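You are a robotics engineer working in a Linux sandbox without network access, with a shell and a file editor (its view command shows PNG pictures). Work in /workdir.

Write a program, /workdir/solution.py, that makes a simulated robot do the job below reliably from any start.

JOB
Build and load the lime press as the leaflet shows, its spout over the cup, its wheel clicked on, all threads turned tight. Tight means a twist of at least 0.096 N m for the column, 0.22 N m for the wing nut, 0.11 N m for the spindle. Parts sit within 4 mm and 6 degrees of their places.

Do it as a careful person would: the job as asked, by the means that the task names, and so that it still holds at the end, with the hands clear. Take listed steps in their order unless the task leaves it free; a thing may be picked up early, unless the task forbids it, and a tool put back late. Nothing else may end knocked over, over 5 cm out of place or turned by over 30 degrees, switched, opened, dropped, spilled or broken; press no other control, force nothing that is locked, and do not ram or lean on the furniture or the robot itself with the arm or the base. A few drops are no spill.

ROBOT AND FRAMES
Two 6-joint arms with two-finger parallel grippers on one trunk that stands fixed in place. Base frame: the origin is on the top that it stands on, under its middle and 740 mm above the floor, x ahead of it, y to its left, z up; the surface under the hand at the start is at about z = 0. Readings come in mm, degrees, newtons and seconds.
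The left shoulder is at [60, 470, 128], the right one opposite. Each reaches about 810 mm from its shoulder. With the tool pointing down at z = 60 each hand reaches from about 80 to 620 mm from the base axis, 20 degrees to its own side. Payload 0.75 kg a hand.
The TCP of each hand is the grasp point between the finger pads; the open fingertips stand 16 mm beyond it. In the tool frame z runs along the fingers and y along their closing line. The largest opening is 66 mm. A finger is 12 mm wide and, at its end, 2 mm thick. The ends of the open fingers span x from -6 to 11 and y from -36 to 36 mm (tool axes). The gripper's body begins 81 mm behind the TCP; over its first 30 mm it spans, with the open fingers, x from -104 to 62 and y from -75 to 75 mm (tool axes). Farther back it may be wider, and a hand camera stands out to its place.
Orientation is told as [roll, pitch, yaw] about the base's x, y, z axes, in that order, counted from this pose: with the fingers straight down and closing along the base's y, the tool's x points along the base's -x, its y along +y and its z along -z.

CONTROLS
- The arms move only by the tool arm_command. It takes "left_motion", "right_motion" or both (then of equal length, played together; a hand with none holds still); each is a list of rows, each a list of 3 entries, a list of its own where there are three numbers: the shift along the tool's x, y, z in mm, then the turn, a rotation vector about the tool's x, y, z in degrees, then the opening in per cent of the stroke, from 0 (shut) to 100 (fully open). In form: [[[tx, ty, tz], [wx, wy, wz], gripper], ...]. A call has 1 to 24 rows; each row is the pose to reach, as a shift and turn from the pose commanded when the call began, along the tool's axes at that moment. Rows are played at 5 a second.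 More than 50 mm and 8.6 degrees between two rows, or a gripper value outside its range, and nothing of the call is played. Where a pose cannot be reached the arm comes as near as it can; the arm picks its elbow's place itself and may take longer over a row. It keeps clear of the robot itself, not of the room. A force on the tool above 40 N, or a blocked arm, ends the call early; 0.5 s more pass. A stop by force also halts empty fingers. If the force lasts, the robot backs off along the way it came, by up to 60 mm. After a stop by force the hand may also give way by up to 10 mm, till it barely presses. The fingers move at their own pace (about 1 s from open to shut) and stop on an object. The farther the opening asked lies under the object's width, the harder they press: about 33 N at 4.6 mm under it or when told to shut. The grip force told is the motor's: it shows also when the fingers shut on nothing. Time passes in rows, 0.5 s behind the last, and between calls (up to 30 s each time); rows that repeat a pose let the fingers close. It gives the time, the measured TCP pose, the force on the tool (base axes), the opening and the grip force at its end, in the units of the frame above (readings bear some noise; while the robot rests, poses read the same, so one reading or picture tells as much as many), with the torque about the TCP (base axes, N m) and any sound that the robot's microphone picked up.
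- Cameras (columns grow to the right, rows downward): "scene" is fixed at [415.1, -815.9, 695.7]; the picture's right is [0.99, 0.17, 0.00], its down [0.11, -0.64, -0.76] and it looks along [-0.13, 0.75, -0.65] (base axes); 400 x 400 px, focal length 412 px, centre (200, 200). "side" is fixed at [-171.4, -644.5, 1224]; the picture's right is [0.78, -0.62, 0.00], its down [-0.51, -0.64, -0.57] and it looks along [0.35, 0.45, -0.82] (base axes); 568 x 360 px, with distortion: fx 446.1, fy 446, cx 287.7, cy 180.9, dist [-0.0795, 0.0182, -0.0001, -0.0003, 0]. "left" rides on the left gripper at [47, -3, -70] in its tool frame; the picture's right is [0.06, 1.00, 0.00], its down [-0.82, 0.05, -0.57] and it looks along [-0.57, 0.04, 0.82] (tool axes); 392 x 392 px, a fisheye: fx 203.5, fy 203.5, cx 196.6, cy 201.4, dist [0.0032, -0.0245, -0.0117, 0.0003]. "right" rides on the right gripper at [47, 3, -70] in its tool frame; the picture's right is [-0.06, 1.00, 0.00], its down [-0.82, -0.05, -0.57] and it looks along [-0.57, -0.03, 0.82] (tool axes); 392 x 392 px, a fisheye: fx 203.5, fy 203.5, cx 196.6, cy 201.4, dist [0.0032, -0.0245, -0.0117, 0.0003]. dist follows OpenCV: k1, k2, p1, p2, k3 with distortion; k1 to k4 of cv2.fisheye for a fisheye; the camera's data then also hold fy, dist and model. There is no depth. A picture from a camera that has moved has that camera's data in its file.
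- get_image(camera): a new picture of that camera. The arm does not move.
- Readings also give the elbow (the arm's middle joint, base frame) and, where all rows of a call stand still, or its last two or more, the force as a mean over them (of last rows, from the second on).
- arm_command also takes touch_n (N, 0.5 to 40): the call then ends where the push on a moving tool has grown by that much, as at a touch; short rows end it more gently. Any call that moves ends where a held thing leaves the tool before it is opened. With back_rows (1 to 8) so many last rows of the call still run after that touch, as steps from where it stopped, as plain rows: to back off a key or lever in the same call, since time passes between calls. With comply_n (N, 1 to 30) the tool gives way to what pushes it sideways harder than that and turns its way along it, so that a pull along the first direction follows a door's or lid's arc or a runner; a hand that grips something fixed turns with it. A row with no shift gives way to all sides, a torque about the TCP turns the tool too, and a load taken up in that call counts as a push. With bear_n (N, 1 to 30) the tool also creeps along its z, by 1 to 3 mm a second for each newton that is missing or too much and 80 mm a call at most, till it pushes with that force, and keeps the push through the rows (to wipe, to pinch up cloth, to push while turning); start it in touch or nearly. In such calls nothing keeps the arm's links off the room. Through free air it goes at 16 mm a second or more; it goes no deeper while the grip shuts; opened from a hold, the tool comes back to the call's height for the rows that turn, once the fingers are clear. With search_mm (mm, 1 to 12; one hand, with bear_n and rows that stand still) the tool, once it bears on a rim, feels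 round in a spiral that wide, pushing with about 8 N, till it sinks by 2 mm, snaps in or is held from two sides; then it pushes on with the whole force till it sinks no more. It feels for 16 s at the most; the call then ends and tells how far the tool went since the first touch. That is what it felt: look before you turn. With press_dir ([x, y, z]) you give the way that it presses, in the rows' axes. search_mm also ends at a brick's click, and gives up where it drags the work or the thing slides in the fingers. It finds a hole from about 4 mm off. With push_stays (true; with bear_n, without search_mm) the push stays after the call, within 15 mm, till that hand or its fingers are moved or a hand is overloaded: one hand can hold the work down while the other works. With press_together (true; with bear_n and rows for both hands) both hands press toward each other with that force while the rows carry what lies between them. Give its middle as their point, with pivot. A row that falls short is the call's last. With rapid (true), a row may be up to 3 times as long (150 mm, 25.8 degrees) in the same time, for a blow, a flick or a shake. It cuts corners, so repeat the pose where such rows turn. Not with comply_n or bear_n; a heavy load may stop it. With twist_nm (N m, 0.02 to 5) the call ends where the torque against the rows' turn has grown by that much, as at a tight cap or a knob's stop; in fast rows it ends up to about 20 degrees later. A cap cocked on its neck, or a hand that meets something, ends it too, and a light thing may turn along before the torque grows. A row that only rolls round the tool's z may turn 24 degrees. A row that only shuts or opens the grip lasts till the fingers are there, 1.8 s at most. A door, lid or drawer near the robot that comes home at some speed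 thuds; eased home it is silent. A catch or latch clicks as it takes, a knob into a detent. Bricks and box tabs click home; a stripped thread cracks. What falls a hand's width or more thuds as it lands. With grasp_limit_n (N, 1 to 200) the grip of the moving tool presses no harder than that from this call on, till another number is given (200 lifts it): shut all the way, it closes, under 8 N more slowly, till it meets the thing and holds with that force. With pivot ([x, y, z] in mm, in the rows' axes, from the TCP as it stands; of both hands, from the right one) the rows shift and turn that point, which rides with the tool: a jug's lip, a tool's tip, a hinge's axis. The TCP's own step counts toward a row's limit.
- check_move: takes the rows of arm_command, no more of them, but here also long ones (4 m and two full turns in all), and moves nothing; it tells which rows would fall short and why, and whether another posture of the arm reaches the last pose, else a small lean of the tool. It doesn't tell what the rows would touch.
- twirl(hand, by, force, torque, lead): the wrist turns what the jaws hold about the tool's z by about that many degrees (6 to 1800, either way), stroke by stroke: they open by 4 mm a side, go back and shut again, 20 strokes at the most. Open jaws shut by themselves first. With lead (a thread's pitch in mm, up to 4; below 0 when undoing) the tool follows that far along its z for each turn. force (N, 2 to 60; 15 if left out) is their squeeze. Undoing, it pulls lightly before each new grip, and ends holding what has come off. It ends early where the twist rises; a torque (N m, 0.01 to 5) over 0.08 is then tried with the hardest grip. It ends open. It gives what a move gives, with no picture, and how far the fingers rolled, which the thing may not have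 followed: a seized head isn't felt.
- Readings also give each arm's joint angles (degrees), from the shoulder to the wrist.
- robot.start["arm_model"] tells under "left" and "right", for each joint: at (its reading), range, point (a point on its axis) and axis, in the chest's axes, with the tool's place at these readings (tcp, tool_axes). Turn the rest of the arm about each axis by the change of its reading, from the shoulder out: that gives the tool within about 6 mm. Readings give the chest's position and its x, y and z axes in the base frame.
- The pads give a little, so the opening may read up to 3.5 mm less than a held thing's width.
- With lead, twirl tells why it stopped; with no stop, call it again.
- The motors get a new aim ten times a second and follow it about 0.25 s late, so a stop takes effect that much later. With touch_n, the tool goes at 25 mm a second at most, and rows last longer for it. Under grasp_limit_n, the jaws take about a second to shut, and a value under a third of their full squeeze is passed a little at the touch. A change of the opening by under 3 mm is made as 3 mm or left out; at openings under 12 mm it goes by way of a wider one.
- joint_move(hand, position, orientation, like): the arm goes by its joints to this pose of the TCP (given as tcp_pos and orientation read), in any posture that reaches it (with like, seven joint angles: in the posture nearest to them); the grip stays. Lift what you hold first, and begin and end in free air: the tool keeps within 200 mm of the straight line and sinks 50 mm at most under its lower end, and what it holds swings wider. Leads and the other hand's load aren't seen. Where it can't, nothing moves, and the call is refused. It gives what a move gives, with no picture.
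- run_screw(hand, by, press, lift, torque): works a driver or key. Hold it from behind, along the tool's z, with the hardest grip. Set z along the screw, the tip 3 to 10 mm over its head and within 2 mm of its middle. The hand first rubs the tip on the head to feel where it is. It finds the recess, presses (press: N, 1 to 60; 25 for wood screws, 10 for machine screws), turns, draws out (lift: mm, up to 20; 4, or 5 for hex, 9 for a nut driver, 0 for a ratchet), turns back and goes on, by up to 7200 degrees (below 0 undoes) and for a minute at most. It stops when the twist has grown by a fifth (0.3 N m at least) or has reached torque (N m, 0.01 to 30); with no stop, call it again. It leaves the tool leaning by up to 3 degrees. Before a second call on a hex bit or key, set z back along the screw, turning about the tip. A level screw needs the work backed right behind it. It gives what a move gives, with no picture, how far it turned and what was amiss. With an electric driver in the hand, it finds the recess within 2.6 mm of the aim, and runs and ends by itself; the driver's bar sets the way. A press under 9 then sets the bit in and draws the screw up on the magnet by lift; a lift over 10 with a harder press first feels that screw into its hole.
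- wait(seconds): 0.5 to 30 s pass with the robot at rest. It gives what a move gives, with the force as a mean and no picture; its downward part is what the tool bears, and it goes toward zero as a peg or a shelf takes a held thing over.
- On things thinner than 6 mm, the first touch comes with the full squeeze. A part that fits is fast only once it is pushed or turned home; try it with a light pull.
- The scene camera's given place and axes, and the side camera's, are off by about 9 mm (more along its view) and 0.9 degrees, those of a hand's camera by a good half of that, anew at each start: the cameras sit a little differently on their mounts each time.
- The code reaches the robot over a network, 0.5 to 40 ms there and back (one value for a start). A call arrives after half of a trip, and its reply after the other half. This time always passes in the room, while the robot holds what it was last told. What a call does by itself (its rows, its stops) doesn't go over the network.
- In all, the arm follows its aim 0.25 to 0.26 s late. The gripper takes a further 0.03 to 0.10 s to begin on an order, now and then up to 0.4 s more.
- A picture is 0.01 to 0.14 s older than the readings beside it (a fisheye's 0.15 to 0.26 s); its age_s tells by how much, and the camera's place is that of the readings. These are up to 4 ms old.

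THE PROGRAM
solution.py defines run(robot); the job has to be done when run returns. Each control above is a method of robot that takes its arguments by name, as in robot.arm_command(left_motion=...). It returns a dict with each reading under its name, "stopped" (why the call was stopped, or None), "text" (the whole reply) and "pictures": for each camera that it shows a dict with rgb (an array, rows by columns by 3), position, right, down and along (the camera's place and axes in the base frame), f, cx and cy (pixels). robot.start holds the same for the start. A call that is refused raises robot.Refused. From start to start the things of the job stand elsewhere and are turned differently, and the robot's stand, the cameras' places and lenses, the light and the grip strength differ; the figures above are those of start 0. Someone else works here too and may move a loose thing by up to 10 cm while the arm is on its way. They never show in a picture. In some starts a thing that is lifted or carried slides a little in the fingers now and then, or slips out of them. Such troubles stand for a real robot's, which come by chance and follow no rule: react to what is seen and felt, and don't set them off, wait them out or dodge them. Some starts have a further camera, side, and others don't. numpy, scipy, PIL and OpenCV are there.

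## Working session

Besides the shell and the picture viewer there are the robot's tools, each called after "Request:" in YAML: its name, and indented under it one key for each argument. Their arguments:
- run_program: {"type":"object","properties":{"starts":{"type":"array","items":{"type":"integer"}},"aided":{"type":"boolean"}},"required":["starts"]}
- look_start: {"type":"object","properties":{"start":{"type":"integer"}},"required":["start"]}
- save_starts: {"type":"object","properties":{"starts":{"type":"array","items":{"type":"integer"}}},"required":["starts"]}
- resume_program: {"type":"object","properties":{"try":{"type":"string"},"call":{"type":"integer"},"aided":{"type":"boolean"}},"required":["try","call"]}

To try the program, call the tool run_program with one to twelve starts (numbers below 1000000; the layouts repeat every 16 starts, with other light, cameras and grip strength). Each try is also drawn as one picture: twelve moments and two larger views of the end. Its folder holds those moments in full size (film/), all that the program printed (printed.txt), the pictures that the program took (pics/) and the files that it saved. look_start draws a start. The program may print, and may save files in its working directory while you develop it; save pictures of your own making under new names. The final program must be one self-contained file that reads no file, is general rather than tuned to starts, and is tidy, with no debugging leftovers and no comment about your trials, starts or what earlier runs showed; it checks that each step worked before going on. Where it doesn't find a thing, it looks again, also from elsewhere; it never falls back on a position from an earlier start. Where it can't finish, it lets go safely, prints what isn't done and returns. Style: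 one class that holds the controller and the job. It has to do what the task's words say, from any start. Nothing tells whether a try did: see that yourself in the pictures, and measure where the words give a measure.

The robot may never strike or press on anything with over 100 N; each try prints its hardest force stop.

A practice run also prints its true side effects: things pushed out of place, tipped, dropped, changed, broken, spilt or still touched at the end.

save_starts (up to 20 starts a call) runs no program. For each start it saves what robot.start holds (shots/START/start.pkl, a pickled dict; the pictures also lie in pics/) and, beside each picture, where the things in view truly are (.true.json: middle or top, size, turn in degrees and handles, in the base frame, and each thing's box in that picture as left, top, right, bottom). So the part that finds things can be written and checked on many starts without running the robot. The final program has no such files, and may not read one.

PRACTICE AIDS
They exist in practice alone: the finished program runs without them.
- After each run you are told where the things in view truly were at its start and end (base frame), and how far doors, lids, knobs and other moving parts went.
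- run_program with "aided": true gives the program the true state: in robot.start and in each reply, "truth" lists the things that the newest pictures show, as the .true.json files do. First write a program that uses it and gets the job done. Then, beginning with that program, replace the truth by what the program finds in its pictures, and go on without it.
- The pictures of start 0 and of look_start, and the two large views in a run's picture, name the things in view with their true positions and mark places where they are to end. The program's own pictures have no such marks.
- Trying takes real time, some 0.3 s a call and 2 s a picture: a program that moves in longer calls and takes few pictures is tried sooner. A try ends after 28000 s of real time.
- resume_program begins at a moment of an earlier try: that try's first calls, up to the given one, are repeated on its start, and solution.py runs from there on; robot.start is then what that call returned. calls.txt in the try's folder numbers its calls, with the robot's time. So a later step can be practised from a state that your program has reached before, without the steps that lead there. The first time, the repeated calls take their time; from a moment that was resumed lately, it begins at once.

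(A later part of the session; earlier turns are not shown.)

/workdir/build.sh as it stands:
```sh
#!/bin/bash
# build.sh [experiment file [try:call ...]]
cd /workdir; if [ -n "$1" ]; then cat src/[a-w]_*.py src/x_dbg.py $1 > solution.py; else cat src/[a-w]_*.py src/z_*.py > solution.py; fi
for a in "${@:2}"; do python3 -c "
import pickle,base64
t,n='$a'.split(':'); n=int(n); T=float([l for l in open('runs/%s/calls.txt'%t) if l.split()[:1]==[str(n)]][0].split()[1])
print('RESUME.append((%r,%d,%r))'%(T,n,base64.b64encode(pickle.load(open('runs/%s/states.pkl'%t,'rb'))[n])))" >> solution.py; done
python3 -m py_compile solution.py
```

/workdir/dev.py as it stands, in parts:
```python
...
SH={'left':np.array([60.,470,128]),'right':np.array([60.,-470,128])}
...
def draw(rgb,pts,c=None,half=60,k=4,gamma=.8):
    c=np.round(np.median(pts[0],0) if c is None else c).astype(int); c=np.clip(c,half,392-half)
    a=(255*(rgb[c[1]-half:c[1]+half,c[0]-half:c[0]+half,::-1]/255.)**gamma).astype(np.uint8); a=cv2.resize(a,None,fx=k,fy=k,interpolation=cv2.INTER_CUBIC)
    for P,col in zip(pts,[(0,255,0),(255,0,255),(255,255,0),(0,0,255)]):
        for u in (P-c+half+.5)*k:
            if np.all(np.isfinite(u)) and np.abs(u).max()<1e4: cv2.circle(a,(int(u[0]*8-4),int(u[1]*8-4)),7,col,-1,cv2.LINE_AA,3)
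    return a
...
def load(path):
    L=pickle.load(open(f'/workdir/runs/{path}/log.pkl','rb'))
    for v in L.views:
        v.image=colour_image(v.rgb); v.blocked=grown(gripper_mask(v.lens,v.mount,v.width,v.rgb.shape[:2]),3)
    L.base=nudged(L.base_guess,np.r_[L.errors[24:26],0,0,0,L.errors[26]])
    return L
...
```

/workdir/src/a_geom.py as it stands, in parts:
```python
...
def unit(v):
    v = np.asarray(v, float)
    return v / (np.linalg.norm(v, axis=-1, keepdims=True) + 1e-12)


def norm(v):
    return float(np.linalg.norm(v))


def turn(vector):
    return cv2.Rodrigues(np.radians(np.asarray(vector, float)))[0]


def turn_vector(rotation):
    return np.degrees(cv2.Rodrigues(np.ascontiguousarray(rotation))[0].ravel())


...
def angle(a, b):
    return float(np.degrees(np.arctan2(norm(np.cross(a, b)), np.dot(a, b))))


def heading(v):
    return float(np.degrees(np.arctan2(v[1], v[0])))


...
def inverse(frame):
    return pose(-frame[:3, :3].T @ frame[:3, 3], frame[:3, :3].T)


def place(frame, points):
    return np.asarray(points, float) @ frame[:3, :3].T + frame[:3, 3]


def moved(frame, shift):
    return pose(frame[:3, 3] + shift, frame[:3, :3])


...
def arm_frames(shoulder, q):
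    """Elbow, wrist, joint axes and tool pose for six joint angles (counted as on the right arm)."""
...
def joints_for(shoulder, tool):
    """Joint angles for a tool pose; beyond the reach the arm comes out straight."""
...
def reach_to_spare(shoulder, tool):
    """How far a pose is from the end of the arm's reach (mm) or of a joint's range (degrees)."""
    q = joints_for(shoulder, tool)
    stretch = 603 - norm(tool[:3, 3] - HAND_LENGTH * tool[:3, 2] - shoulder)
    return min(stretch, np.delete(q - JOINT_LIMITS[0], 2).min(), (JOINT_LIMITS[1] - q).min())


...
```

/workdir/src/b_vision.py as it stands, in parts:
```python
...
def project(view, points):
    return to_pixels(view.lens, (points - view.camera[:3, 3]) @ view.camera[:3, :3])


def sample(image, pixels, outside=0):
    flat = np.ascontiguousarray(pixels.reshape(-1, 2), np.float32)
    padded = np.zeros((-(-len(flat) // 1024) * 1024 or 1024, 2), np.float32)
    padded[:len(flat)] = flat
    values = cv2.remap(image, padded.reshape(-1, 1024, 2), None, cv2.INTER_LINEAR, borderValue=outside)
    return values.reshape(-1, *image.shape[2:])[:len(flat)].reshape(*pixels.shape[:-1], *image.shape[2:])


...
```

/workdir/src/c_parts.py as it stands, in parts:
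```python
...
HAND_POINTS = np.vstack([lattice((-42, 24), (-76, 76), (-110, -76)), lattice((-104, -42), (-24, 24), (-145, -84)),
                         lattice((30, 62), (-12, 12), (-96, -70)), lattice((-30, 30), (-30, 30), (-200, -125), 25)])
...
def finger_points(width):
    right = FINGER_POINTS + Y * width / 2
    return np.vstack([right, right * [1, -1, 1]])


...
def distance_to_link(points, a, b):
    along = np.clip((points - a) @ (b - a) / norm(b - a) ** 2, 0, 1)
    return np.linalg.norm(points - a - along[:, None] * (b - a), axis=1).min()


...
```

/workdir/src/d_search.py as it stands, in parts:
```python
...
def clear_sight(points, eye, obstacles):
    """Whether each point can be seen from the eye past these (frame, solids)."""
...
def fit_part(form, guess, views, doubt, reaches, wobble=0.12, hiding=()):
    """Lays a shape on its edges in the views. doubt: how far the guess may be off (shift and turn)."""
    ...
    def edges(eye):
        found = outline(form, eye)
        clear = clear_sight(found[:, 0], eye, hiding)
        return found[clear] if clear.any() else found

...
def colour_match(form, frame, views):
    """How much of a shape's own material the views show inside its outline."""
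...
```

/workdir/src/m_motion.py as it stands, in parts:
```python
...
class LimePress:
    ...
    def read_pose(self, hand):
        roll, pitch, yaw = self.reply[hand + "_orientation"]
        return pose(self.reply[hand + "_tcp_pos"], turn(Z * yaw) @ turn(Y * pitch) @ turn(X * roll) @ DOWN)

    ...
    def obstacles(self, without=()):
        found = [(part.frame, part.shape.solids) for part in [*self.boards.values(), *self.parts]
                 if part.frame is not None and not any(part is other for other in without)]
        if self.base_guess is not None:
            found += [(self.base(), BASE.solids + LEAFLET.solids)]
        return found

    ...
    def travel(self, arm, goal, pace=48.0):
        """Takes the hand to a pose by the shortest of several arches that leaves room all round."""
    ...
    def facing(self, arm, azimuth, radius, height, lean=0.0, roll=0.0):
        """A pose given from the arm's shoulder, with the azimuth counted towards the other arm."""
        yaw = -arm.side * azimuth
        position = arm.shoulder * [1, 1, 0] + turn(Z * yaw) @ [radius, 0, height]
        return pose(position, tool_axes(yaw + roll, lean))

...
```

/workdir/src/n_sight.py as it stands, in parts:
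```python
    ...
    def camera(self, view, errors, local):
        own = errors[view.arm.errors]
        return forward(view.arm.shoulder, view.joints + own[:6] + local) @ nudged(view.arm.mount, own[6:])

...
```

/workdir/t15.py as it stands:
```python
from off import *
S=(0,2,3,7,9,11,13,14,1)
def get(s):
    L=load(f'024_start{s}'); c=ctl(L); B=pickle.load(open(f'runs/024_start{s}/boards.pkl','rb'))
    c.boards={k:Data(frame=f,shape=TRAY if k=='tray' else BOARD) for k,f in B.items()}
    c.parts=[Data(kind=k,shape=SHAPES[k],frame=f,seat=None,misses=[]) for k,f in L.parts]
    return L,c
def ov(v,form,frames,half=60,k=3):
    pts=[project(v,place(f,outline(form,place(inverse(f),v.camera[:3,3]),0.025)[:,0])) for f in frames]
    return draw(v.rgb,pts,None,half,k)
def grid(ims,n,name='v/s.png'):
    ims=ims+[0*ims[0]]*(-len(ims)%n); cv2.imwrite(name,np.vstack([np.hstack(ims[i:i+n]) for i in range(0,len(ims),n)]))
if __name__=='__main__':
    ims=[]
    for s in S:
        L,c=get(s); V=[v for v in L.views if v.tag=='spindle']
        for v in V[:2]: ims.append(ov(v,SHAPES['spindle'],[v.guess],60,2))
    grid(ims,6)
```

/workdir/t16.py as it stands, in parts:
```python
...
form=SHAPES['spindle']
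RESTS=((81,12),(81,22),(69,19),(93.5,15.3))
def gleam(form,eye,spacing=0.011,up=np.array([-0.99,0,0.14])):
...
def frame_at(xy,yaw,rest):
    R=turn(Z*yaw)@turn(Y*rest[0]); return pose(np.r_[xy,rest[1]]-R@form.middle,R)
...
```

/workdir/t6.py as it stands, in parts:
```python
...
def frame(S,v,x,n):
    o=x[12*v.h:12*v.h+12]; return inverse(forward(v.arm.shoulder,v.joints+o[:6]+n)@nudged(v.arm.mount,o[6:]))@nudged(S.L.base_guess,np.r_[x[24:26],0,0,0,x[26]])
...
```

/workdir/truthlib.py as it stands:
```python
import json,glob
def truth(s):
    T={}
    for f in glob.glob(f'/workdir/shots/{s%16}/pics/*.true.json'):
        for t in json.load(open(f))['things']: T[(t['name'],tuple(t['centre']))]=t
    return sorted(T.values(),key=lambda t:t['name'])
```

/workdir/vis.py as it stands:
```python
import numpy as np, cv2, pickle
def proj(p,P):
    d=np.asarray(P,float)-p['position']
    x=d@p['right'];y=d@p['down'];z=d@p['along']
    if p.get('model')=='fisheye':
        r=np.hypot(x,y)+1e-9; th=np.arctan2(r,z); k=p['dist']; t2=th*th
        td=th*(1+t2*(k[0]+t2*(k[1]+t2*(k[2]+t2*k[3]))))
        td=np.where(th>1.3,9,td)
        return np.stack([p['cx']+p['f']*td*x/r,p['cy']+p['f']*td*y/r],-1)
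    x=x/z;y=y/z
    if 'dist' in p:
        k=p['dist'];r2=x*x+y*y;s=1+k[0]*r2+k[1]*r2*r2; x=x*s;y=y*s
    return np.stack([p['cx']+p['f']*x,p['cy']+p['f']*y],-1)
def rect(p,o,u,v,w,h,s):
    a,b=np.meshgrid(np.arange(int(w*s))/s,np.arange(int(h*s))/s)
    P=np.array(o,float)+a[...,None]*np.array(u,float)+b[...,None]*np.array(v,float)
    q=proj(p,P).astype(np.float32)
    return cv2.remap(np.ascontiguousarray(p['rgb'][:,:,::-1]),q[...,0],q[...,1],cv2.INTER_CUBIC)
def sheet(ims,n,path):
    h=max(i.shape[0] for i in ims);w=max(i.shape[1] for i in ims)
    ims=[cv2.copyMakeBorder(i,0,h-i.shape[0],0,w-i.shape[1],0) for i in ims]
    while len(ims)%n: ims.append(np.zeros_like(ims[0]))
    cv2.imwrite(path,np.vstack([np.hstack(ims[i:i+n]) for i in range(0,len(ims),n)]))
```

View /workdir/v/s.png

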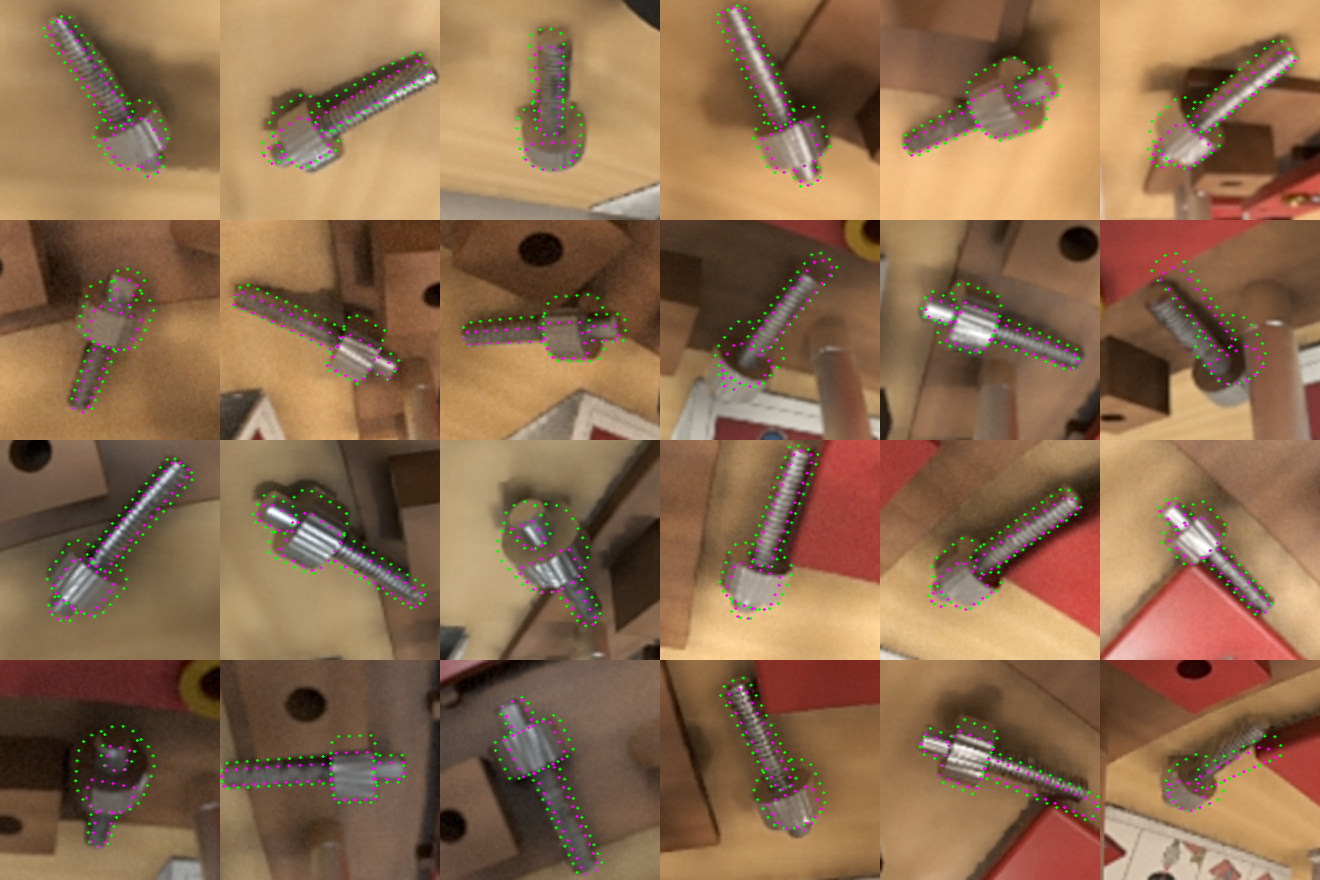

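```bash
cd /workdir; cat > t17.py <<'E'
from t16 import *
from t16 import _outline
def grey_image(rgb):
    r,_,b=cv2.split(np.log(cv2.GaussianBlur(rgb.astype(np.float32),(0,0),0.8)+10))
    return 8*(b-r)
def slope_field(image):
    field=np.dstack([cv2.Sobel(cv2.GaussianBlur(image,(0,0),1.0),-1,*o,scale=0.125) for o in((1,0),(0,1))])
    return field/np.maximum(np.linalg.norm(field,axis=2,keepdims=True),SAT)
SAT=0.3
def met(view,field,edges,shifts):
    at=project(view,edges); inward=unit(at[:,1]-at[:,0])[:,::-1]*[1,-1]
    inward*=np.sign(((at[:,2]-at[:,0])*inward).sum(1))[:,None]
    return (sample(field,project(view,edges[:,0]+shifts[:,None]))*inward).sum((1,2))
def search(V,guess,hid,span=13.5):
    mid=place(guess,form.middle)
    V=[Data(**{**vars(v),'image':grey_image(v.rgb)}) for v in V]
    F=[slope_field(v.image)*(v.blocked==0)[...,None] for v in V]
    def score(g,shifts):
        tot=0
        for v,f in zip(V,F):
            eye=v.camera[:3,3]; e=place(g,gleam(form,place(inverse(g),eye),0.016)); e=e[clear_sight(e[:,0],eye,hid)]
            tot=tot+met(v,f,e,shifts)/(len(e)+10)
        return tot/len(V)
    ax=np.arange(-span,span+1,1.5); shifts=np.array(list(itertools.product(ax,ax,[0])))
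    res=[]
    for rest in RESTS:
        G=[frame_at(mid[:2],yaw,rest) for yaw in range(0,360,8)]
        sc=np.array([score(g,shifts) for g in G]); i,j=np.unravel_index(sc.argmax(),sc.shape)
        r=fit_part(form,moved(G[i],shifts[j]),V,(2,2,0.7,0.7,0.7,5),(4,2.5,2),0.12,hid); r.coarse=sc.max(); r.score=score(r.frame,np.zeros((1,3)))[0]; res.append(r)
    return res
fit_part.__globals__['outline']=gleam
if __name__=='__main__':
  ims=[]
  for s in S:
    L,c=get(s); p=[p for p in c.parts if p.kind=='spindle'][0]; hid=c.obstacles([p])
    for tag in ('spindle','false0','false1'):
        V=[v for v in L.views if v.tag==tag]
        if not V: continue
        for VV in ([V[:2],V[1:],V[::2]] if tag=='spindle' and s!=2 else [V[:2]]):
            t=time.time(); res=search(VV,V[0].guess,hid); b=max(res,key=lambda r:r.score)
            print(s,tag,' '.join('%.2f/%.2f/%.2f'%(r.coarse,r.score,r.support) for r in res),place(b.frame,form.middle).round(1),'tilt %.0f yaw %.0f'%(angle(b.frame[:3,2],Z),heading(b.frame[:3,2])),'col %.2f'%colour_match(form,b.frame,V[:2]),'%.1fs'%(time.time()-t))
        if tag=='spindle' and s!=2:
            for v in V: ims.append(draw(v.rgb,[project(v,place(b.frame,o(form,place(inverse(b.frame),v.camera[:3,3]),0.025)[:,0])) for o in (_outline,gleam)],None,55,2))
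  grid(ims,6)
E
python3 t17.py
```

```text
0 spindle 0.72/0.75/0.54 0.31/0.30/0.23 0.55/0.54/0.33 0.57/0.55/0.33 [ 553.6 -380.6   13.3] tilt 81 yaw 39 col 0.58 0.9s
0 spindle 0.70/0.72/0.50 0.31/0.29/0.10 0.53/0.49/0.34 0.58/0.57/0.26 [ 553.3 -380.3   12.7] tilt 81 yaw 38 col 0.58 1.1s
0 spindle 0.72/0.74/0.60 0.50/0.49/0.28 0.58/0.57/0.34 0.67/0.69/0.37 [ 554.5 -380.8   12.3] tilt 81 yaw 37 col 0.56 1.3s
0 false1 0.21/0.18/0.07 0.19/0.17/0.08 0.20/0.19/0.08 0.19/0.15/0.04 [43.7  5.9 19. ] tilt 69 yaw 88 col 0.56 1.2s
2 spindle 0.24/0.25/0.18 0.18/0.17/0.11 0.23/0.21/0.10 0.22/0.22/0.20 [ 466.8 -311.3   12.1] tilt 81 yaw 147 col 0.13 1.3s
3 spindle 0.55/0.55/0.32 0.69/0.64/0.31 0.74/0.77/0.44 0.53/0.50/0.26 [ 489.4 -354.7   19. ] tilt 69 yaw 53 col 0.53 1.3s
3 spindle 0.36/0.39/0.25 0.51/0.49/0.19 0.76/0.77/0.46 0.28/0.27/0.11 [ 488.4 -355.6   18.9] tilt 69 yaw 53 col 0.53 1.1s
3 spindle 0.42/0.39/0.19 0.51/0.51/0.31 0.76/0.77/0.45 0.41/0.41/0.27 [ 488.7 -355.3   19.1] tilt 69 yaw 53 col 0.53 1.1s
3 false0 0.34/0.28/0.28 0.27/0.26/0.08 0.24/0.16/0.26 0.28/0.22/0.19 [121.8 403.6  11.5] tilt 81 yaw 38 col 0.35 0.7s
7 spindle 0.50/0.50/0.33 0.54/0.47/0.25 0.70/0.69/0.55 0.47/0.46/0.18 [ 518.3 -378.2   19.1] tilt 69 yaw 159 col 0.53 1.0s
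7 spindle 0.58/0.54/0.39 0.66/0.66/0.43 0.72/0.71/0.56 0.57/0.56/0.33 [ 518.  -377.6   18.9] tilt 69 yaw 160 col 0.53 1.1s
7 spindle 0.44/0.40/0.26 0.50/0.46/0.27 0.69/0.66/0.47 0.39/0.34/0.24 [ 518.2 -378.1   19.1] tilt 69 yaw 159 col 0.53 1.2s
9 spindle 0.55/0.56/0.48 0.66/0.68/0.62 0.64/0.65/0.50 0.57/0.54/0.39 [ 418.5 -312.6   22.8] tilt 81 yaw -10 col 0.57 1.2s
9 spindle 0.41/0.39/0.26 0.73/0.74/0.61 0.53/0.51/0.34 0.46/0.45/0.34 [ 418.3 -311.5   21.7] tilt 81 yaw -10 col 0.57 1.2s
9 spindle 0.34/0.33/0.20 0.69/0.68/0.55 0.46/0.44/0.34 0.37/0.32/0.34 [ 420.6 -312.4   21.7] tilt 81 yaw -11 col 0.57 1.0s
9 false0 0.35/0.33/0.22 0.37/0.32/0.14 0.33/0.32/0.20 0.37/0.32/0.15 [ 483.6 -290.    12.3] tilt 81 yaw 92 col 0.67 1.1s
11 spindle 0.72/0.72/0.34 0.50/0.52/0.32 0.51/0.47/0.31 0.72/0.75/0.52 [ 513.3 -297.1   14.9] tilt 93 yaw -51 col 0.57 1.1s
11 spindle 0.67/0.64/0.44 0.43/0.42/0.41 0.42/0.41/0.48 0.72/0.76/0.51 [ 512.5 -297.3   14.8] tilt 93 yaw -49 col 0.57 1.0s
11 spindle 0.62/0.64/0.38 0.45/0.45/0.40 0.41/0.39/0.38 0.68/0.74/0.50 [ 513.6 -297.5   14.9] tilt 93 yaw -51 col 0.57 1.1s
11 false0 0.42/0.43/0.28 0.33/0.32/0.18 0.33/0.35/0.17 0.40/0.41/0.25 [ 536.3 -325.2   12.1] tilt 81 yaw 131 col 0.38 1.2s
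11 false1 0.15/0.15/0.11 0.16/0.16/0.06 0.17/0.16/0.12 0.15/0.15/0.12 [ 559.8 -590.4   22. ] tilt 81 yaw 1 col 0.35 1.2s
13 spindle 0.77/0.80/0.43 0.60/0.70/0.38 0.62/0.63/0.35 0.77/0.74/0.48 [418.9 -91.6  12.9] tilt 81 yaw -5 col 0.55 1.2s
13 spindle 0.74/0.76/0.48 0.48/0.59/0.34 0.57/0.57/0.32 0.70/0.72/0.40 [418.1 -91.2  12.8] tilt 81 yaw -6 col 0.55 1.1s
13 spindle 0.72/0.75/0.50 0.59/0.61/0.47 0.60/0.60/0.42 0.71/0.75/0.56 [418.6 -91.7  12.6] tilt 81 yaw -5 col 0.55 1.1s
13 false0 0.31/0.27/0.29 0.21/0.21/0.09 0.22/0.21/0.18 0.26/0.25/0.16 [124.5 394.7  11.5] tilt 81 yaw 39 col 0.54 0.9s
13 false1 0.31/0.25/0.23 0.29/0.24/0.23 0.27/0.27/0.12 0.29/0.28/0.21 [147.5 445.9  15.3] tilt 93 yaw 92 col 0.76 1.0s
14 spindle 0.40/0.41/0.28 0.64/0.64/0.37 0.51/0.53/0.34 0.52/0.51/0.30 [ 474.9 -356.2   22.1] tilt 81 yaw -176 col 0.49 1.0s
14 spindle 0.32/0.33/0.20 0.71/0.73/0.38 0.47/0.48/0.23 0.44/0.45/0.21 [ 474.9 -357.1   22.5] tilt 81 yaw -175 col 0.49 1.0s
14 spindle 0.47/0.43/0.20 0.62/0.65/0.34 0.53/0.57/0.24 0.47/0.51/0.35 [ 475.4 -357.7   22. ] tilt 81 yaw -174 col 0.46 1.0s
14 false0 0.29/0.18/0.05 0.35/0.33/0.12 0.37/0.33/0.14 0.31/0.31/0.15 [ 447.2 -356.5   18.6] tilt 69 yaw -0 col 0.27 1.0s
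1 spindle 0.72/0.76/0.62 0.43/0.40/0.31 0.55/0.60/0.34 0.62/0.57/0.34 [ 456.6 -127.    12.8] tilt 81 yaw 14 col 0.56 1.1s
1 spindle 0.73/0.72/0.57 0.34/0.43/0.27 0.47/0.45/0.31 0.59/0.54/0.39 [ 456.  -126.8   11.2] tilt 81 yaw 14 col 0.57 1.1s
1 spindle 0.79/0.78/0.64 0.35/0.33/0.19 0.35/0.34/0.42 0.55/0.56/0.46 [ 458.1 -127.4   11.8] tilt 81 yaw 13 col 0.56 1.1s
1 false0 0.40/0.36/0.25 0.27/0.26/0.22 0.30/0.31/0.23 0.39/0.39/0.34 [ 492.3 -118.3   15.1] tilt 94 yaw -166 col 0.43 1.1s
```

```bash
cd /workdir; python3 show.py 022_start5 | tr '|' '\n' | grep -n -i -A1 spindle | tail; grep -n -i -A40 "mark 963" runs/022_start5/printed.txt | cut -c1-200 | head -60
```

```text
57: 72 r hover spindle n1069 
58: 73 r hover spindle n1179
88:== mark 963 t=1303 nut
89-  measure spindle [ 596.7 -207.5   12.8] [0.98, -0.06, 0.2] support 0.27 colour 0.85
90-  measure spindle [ 649.  -204.3   10.9] [0.98, -0.05, 0.17] support 0.27 colour 0.87
91-  measure spindle [ 587.2 -181.    39.9] [-0.0, 0.0, 1.0] support 0.55 colour 0.35
92-  measure spindle [ 582.7 -177.7   34.7] [-0.03, 0.01, 1.0] support 0.27 colour 0.20
93-  measure spindle [ 631.  -207.9   17.5] [0.98, -0.03, 0.2] support 0.28 colour 0.62
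94-  measure spindle [ 586.9 -182.    29.8] [0.0, 0.0, 1.0] support 0.26 colour 0.17
95-  measure spindle [ 593.9 -194.8    4. ] [0.87, 0.49, -0.02] support 0.37 colour 0.87
96-TROUBLE no hand can take the spindle to its place
97-  measure spindle [ 584.3 -195.8    6.6] [-1.0, -0.0, -0.01] support 0.35 colour 0.70
98-  measure spindle [ 595.5 -203.3   13.3] [0.98, 0.02, 0.2] support 0.27 colour 0.82
99-  measure spindle [ 561.1 -205.1   59.1] [0.24, -0.0, 0.97] support 0.29 colour 0.58
100-  measure spindle [ 595.5 -207.4   12.5] [0.97, 0.23, 0.11] support 0.24 colour 0.77
101-  measure spindle [ 623.5 -218.1   24.1] [0.98, 0.0, 0.21] support 0.22 colour 0.63
102-  measure spindle [ 561.5 -202.9    2.6] [-0.94, -0.27, 0.18] support 0.25 colour 0.35
103-  measure spindle [ 640.7 -196.3    6.8] [-0.98, 0.03, 0.17] support 0.21 colour 0.98
104-  measure spindle [ 639.7 -213.2   21.7] [0.97, -0.11, 0.2] support 0.19 colour 0.93
105-  measure spindle [ 606.2 -228.    21.4] [1.0, -0.01, 0.07] support 0.24 colour 0.46
106-  measure spindle [ 402.4 -417.5   11.7] [-0.71, -0.68, 0.2] support 0.39 colour 0.56
107-  plan spindle right lean 46 w 28 cost 19 26
108-  last look 0.43 0.61 [-1.1  0.6  1.6  0.2 -0.2  1. ] [-0.3  0.1  0.  -0.1  0.1  0.3]
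109-  grasp [-0.1  0.4 -1.   0.2 -0.1  0.4] w 27.0 f 33.2 [0.0, -2.3, 3.3]
110-  base False [0. 0. 0.]
111-  hold 0.85 169 [ 0.8  0.4  1.8 -0.4  2.5  0.4]
112-  sight crossbar 0.75 184 [ 0.   0.2 -0.1 -0.4]
113-  poke [0. 0.] at [-2.4  1.  18.4] reached 14.0 of entry 15.0 [0.2, -3.1, 6.7]
114-  poke [1.3 0.7] at [ 2.7  0.3 21. ] reached 16.6 of entry 15.0 [0.2, 1.0, 6.5]
115-  poke [0.  1.5] at [ 1.5 -0.9 17.6] reached 18.0 of entry 15.0 [2.1, 1.8, 6.9]
116-  poke [-1.3  0.7] at [-1.4  0.8 18.2] reached 15.8 of entry 15.0 [-2.5, -3.1, 6.3]
117-  poke [-1.3 -0.8] at [ 0.8 -1.7 18.8] reached 18.0 of entry 15.0 [0.5, 0.3, 7.6]
118-  poke [-0.  -1.5] at [-0.8 -2.3 18. ] reached 15.8 of entry 15.0 [-2.5, -5.6, 8.0]
119-  poke [ 1.3 -0.8] at [-5.2  3.9 19.9] reached 18.0 of entry 15.0 [-0.3, 1.1, 6.9]
120-  poke [1.5 2.6] at [ 0.2  2.8 18. ] reached 18.1 of entry 15.0 [0.6, 0.9, 7.9]
121-  poke [0. 3.] at [ 0.5  2.8 17.9] reached 17.9 of entry 15.0 [0.4, -0.2, 8.4]
122-  poke [-1.5  2.6] at [-1.5  2.7 18. ] reached 18.0 of entry 15.0 [-1.0, 0.0, 6.9]
123-  poke [-2.6  1.5] at [-2.3  0.9 18. ] reached 18.0 of entry 15.0 [-0.3, 0.1, 8.0]
124-  poke [-3.  0.] at [-3.1  0.3 18.1] reached 18.0 of entry 15.0 [0.3, 0.8, 6.5]
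125-  poke [-2.6 -1.5] at [-2.4 -1.8 18.9] reached 18.0 of entry 15.0 [0.0, -0.1, 6.9]
126-  poke [-1.5 -2.6] at [-1.6 -3.4 18. ] reached 17.9 of entry 15.0 [-0.2, 0.0, 4.1]
127-  poke [-0. -3.] at [ 0.5 -1.9 20.8] reached 15.8 of entry 15.0 [1.6, 0.5, 7.7]
128-  poke [ 1.5 -2.6] at [ 1.8 -3.7 17.8] reached 15.9 of entry 15.0 [-1.0, -0.2, 6.9]
```

```bash
cd /workdir; python3 show.py 022_start5 72 73 kinds=crossbar half=110 k=3; python3 - <<'E'
import cv2
a=cv2.imread('/workdir/v/s.png'); print(a.shape)
E
```

```text
(660, 1320, 3)
```

View /workdir/v/s.png

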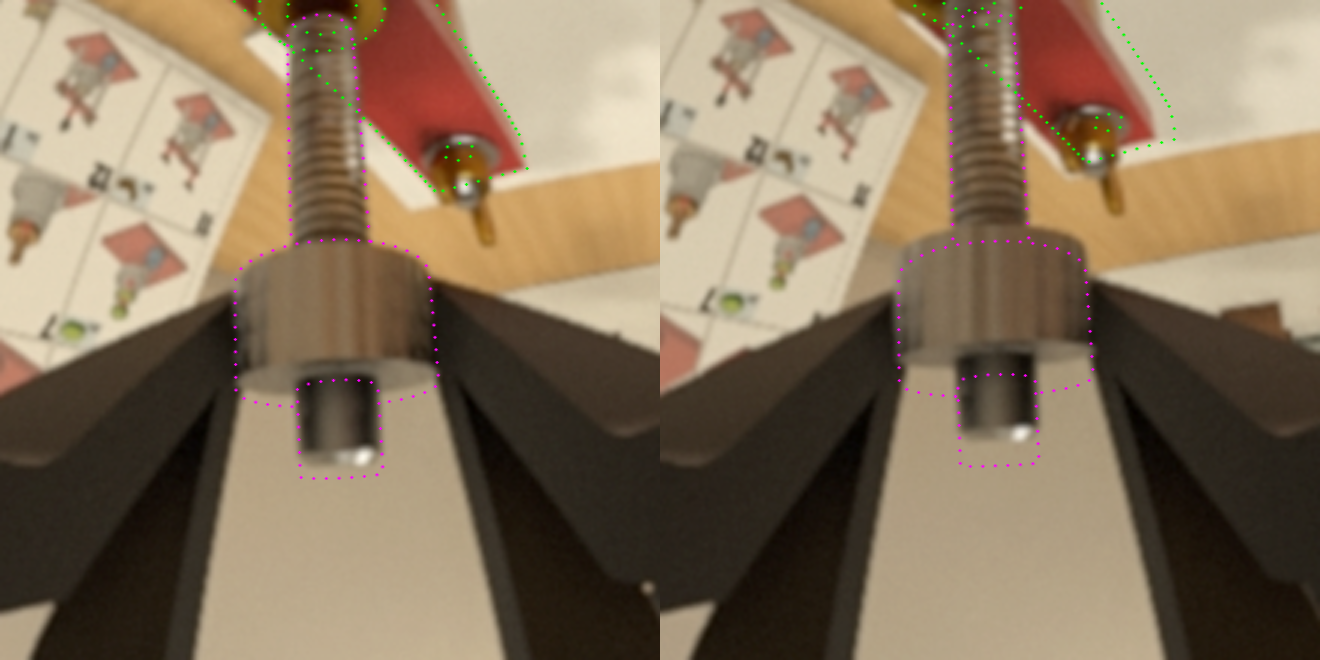

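```bash
cd /workdir; cat > ex.py <<'E'
def experiment(c):
    arm=c.arms['right']; rng=np.random.default_rng(1); out=[]
    c.travel(arm,c.facing(arm,25,270,200)); start=c.read_pose('right')
    for k in range(900):
        while True:
            az=rng.uniform(0,75); p=(az,rng.uniform(70,330),rng.uniform(10,260),rng.uniform(-60,60),rng.uniform(-180,180))
            g=c.facing(arm,*p)
            if reach_to_spare(arm.shoulder,g)>1: break
        d=inverse(start)@g
        try: r=c.robot.r.check_move(right_motion=[[d[:3,3].tolist(),turn_vector(d[:3,:3]).tolist(),100]]); t=r['text']
        except Exception as e: t='EXC '+str(e)
        out.append((g,t))
        if k<4: print(np.round(p),t)
    pickle.dump(out,open('chk.pkl','wb'))
E
./build.sh ex.py
```

```text
(no output)
```

Request:
run_program:
  starts: [0]
  aided: true

```text
start 0: the program ran to its end; ended at 8 s after 901 calls; force stops 0; side effects: none; picture: runs/025_start0/film.png
truly, at the start (base frame, mm): red press base middle [306.0, -30.0, 30.0], turned -90.0 degrees; blue juice cup middle [201.0, 385.0, 18.0], turned -132.0 degrees; juice pan middle [424.0, 347.0, 21.0], turned -123.0 degrees; black drain disc middle [278.0, 328.0, 14.0], turned -166.0 degrees; steel basket middle [445.0, 132.0, 41.0], turned 180.0 degrees; lime slice middle [122.0, 271.0, 6.0], turned -13.0 degrees; lime slice middle [226.0, 148.0, 16.0], turned 130.0 degrees; wooden plunger middle [313.0, 165.0, 38.0], turned -90.0 degrees; red crossbar middle [349.0, -286.0, 31.0], turned -89.0 degrees; washer middle [282.0, -199.0, 22.0], turned -89.0 degrees; washer middle [222.0, -200.0, 22.0], turned -89.0 degrees; column middle [418.0, -201.0, 94.0], turned -89.0 degrees; wing nut middle [387.0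, -327.0, 18.0], turned 55.0 degrees; column middle [418.0, -260.0, 94.0], turned -89.0 degrees; wing nut middle [192.0, -387.0, 18.0], turned -53.0 degrees; spindle middle [544.0, -387.0, 12.0], turned -58.0 degrees
truly, at the end (base frame, mm): red press base middle [306.0, -30.0, 30.0], turned -90.0 degrees; blue juice cup middle [201.0, 385.0, 18.0], turned -132.0 degrees; juice pan middle [424.0, 347.0, 21.0], turned -123.0 degrees; black drain disc middle [278.0, 328.0, 14.0], turned -166.0 degrees; steel basket middle [445.0, 132.0, 41.0], turned 180.0 degrees; lime slice middle [122.0, 271.0, 6.0], turned -13.0 degrees; lime slice middle [226.0, 148.0, 16.0], turned 130.0 degrees; wooden plunger middle [313.0, 165.0, 38.0], turned -90.0 degrees; red crossbar middle [349.0, -286.0, 31.0], turned -89.0 degrees; washer middle [282.0, -199.0, 22.0], turned -89.0 degrees; washer middle [222.0, -200.0, 22.0], turned -89.0 degrees; column middle [418.0, -201.0, 94.0], turned -89.0 degrees; wing nut middle [387.0, -327.0, 18.0], turned 55.0 degrees; column middle [418.0, -260.0, 94.0], turned -89.0 degrees; wing nut middle [192.0, -387.0, 18.0], turned -53.0 degrees; spindle middle [544.0, -387.0, 12.0], turned -58.0 degrees
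[ 38. 317.  46.  54. -68.] every row is in reach
[ 57. 210.  92.  35. -71.] every row is in reach
[ 34. 105. 111. -36. -86.] every row is in reach
[ 54. 211.  79. -41. 169.] right hand would fall short: row 1 (row 1: the arm would meet the robot's body; short by 23.0 mm and 20.0 degrees; no clear posture reaches the last pose from here; it does with the tool turned by [-13.0, 2.0, -7.0] degrees about the base axes)
```

```bash
cd /workdir; cat > t18.py <<'E'
from dev import *
import re,collections
D=pickle.load(open('runs/025_start0/chk.pkl','rb')); sh=SH['right']
print(collections.Counter(re.sub(r'[-\d.]+','#',t)[:150] for g,t in D).most_common(12))
bad=np.array(['no clear posture' in t for g,t in D]); ok=np.array(['every row' in t for g,t in D]); print(bad.sum(),ok.sum())
F=[]
for g,t in D:
    q=joints_for(sh,g); el,wr,_,tool=arm_frames(sh,q)
    P=place(tool,np.vstack([HAND_POINTS,finger_points(66)]))
    own=min(distance_to_link(P,sh-Z*128,sh)-62,distance_to_link(P,sh,el)-45)
    F.append([own,*q,norm((wr-sh)[:2]),norm(wr-sh),distance_to_link(P,sh-Z*128,sh)-62,distance_to_link(P,sh,el)-45,distance_to_link(P,np.zeros(3),Z*400)])
F=np.array(F); names='own q1 q2 q3 q4 q5 q6 wr_r wr_d base upper trunk'.split()
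for lo,hi in ((-99,-15),(-15,0),(0,10),(10,20),(20,30),(30,45),(45,60),(60,200)):
    m=(F[:,0]>lo)&(F[:,0]<=hi); print(lo,hi,m.sum(),(bad&m).sum(),(ok&m).sum())
for i in np.where(bad&(F[:,0]>10))[0][:30]: print(F[i].round(0),D[i][0][:3,3].round(0))
E
python3 t18.py
```

```text
[('every row is in reach', 758), ("right hand would fall short: row # (row #: the arm would meet the robot's body; short by # mm and # degrees; no clear posture reaches the last pose fr", 133), ('right hand would fall short: row # (row #: joint # at its end (# is at the shoulder); short by # mm and # degrees; another posture of the arm reaches ', 9)]
133 758
-99 -15 77 76 1
-15 0 45 20 24
0 10 29 12 17
10 20 32 10 21
20 30 37 11 26
30 45 63 2 60
45 60 60 2 57
60 200 554 0 549
[  10.  -38.  -59.  149.   30.  104. -113.   73.  218.   12.   10.  383.] [ 138. -407.  166.]
[ 25.  23. -22. 154. -15.  52. 110. 166. 194.  25.  43. 416.] [ 222. -445.   33.]
[ 28. -33.  -5. 167.  99.  47.  22. 124. 126.  28.  45. 466.] [ 296. -452.   22.]
[  21.  -17.    9.  149.   35.   71. -164.  221.  221.   21.   43.  425.] [ 190. -397.   19.]
[ 14.  58.  10. 148. -31.  75. 167. 221. 221.  14.  35. 307.] [ 190. -450.   24.]
[ 11.  13. -13. 151.  18.  73.  21. 191. 208.  11.  33. 376.] [ 140. -392.   44.]
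[  22.   37.  -12.  149.   22.   64. -146.  202.  219.   22.   40.  292.] [ 130. -331.   37.]
[ 11.  35. -16. 143. -10.  89. -14. 216. 249.  11.  38. 358.] [ 162. -443.   94.]
[ 30.  63. -25. 145. -18.  81. -37. 188. 238.  30.  43. 265.] [ 170. -390.   96.]
[ 16.  32. -24. 154. -22.  58. -58. 162. 192.  16.  33. 350.] [ 213. -451.   43.]
[ 19.  60.   0. 148.   8.  68.   7. 220. 225.  19.  53. 263.] [  91. -367.   11.]
[ 17.  70. -39. 152.  -2.  70. -31. 135. 205.  17.  34. 257.] [ 108. -356.   84.]
[ 48.  56.   4. 134.   7.  90.   6. 280. 289.  48.  84. 254.] [ 116. -345.   66.]
[  35.   30.   -7.  144.   22.   76. -156.  229.  245.   35.   50.  313.] [ 137. -343.   57.]
[ 15.  79. -12. 157. -37.  57. 142. 169. 179.  15.  32. 280.] [ 183. -371.   21.]
[ 43.  33.  11. 136.  -2.  85.  -1. 280. 281.  43.  83. 352.] [ 165. -408.   35.]
[  12.  -26.  -24.  160.   33.   44. -104.  142.  164.   12.   30.  453.] [ 233. -469.   25.]
[ 24.   9.  -5. 148.  28.  79.  23. 216. 226.  24.  40. 356.] [ 147. -362.   58.]
[ 27.  67.  -9. 152. -21.  58. -30. 195. 206.  27.  50. 250.] [ 168. -370.   14.]
[ 22.  48. -18. 151.  18.  63.  37. 186. 210.  22.  39. 281.] [ 110. -333.   41.]
[  16.   22.  -20.  157.   32.   52. -122.  157.  177.   16.   33.  315.] [ 160. -340.   29.]
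[ 21.  -0. -39. 156.   6.  58. -48. 125. 185.  21.  38. 413.] [ 204. -452.   66.]
[ 23.   6. -25. 149.   9.  74.  22. 174. 217.  23.  43. 410.] [ 169. -430.   69.]
[  46.   36.   -9.  153.   41.   49. -130.  187.  197.   46.   65.  270.] [ 141. -290.   18.]
[ 27.  99.   0. 141. -17.  86. 166. 249. 257.  27.  43. 195.] [ 100. -353.   62.]
```

```bash
cd /workdir; cat >> t18.py <<'E'
print('---')
PP=[];U=[]
for g,t in D:
    q=joints_for(sh,g); el,wr,_,tool=arm_frames(sh,q); P=place(tool,np.vstack([HAND_POINTS,finger_points(66)])); PP.append(P-sh*[1,1,0]); U.append(distance_to_link(P,sh,el))
PP=np.array(PP);U=np.array(U); keep=(F[:,0]<80)&(bad|ok); PP,U,B=PP[keep],U[keep],bad[keep]
def rate(d,name):
    thr=np.sort(d[B])[-2]; return ((d[~B]<=thr).sum(),name,round(thr))
res=[]
for H in (0,30,60,80,100,128):
    r=np.hypot(PP[...,0],PP[...,1])
    for R in (60,80,100,120):
        for ur in (30,45,60):
            d=np.minimum(np.hypot(np.maximum(r-R,0),np.maximum(PP[...,2]-H,0)).min(1),U-ur); res.append(rate(d,('cyl',H,R,ur)))
            for yaw in range(0,90,15):
                L=PP@turn(Z*yaw); d=np.minimum(np.linalg.norm(np.maximum(np.abs(L)-[R,R,H],0),axis=2).min(1),U-ur); res.append(rate(d,('box',H,R,ur,yaw)))
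res.sort(key=lambda r:r[0]); print(res[:8]); print([r for r in res if r[1][0]=='cyl'][:4]); print(rate(F[keep,0],'now'),(~B).sum())
E
python3 t18.py | sed -n '/---/,$p'
```

```text
---
[(np.int64(16), ('cyl', 80, 100, 30), 16), (np.int64(22), ('cyl', 80, 100, 45), 11), (np.int64(28), ('box', 60, 80, 30, 75), 26), (np.int64(28), ('cyl', 60, 100, 30), 25), (np.int64(28), ('box', 80, 100, 45, 45), 9), (np.int64(31), ('box', 80, 100, 45, 75), 8), (np.int64(32), ('box', 80, 80, 30, 75), 22), (np.int64(32), ('cyl', 80, 120, 45), 8)]
[(np.int64(16), ('cyl', 80, 100, 30), 16), (np.int64(22), ('cyl', 80, 100, 45), 11), (np.int64(28), ('cyl', 60, 100, 30), 25), (np.int64(32), ('cyl', 80, 120, 45), 8)]
(np.int64(151), 'now', 46) 282
```

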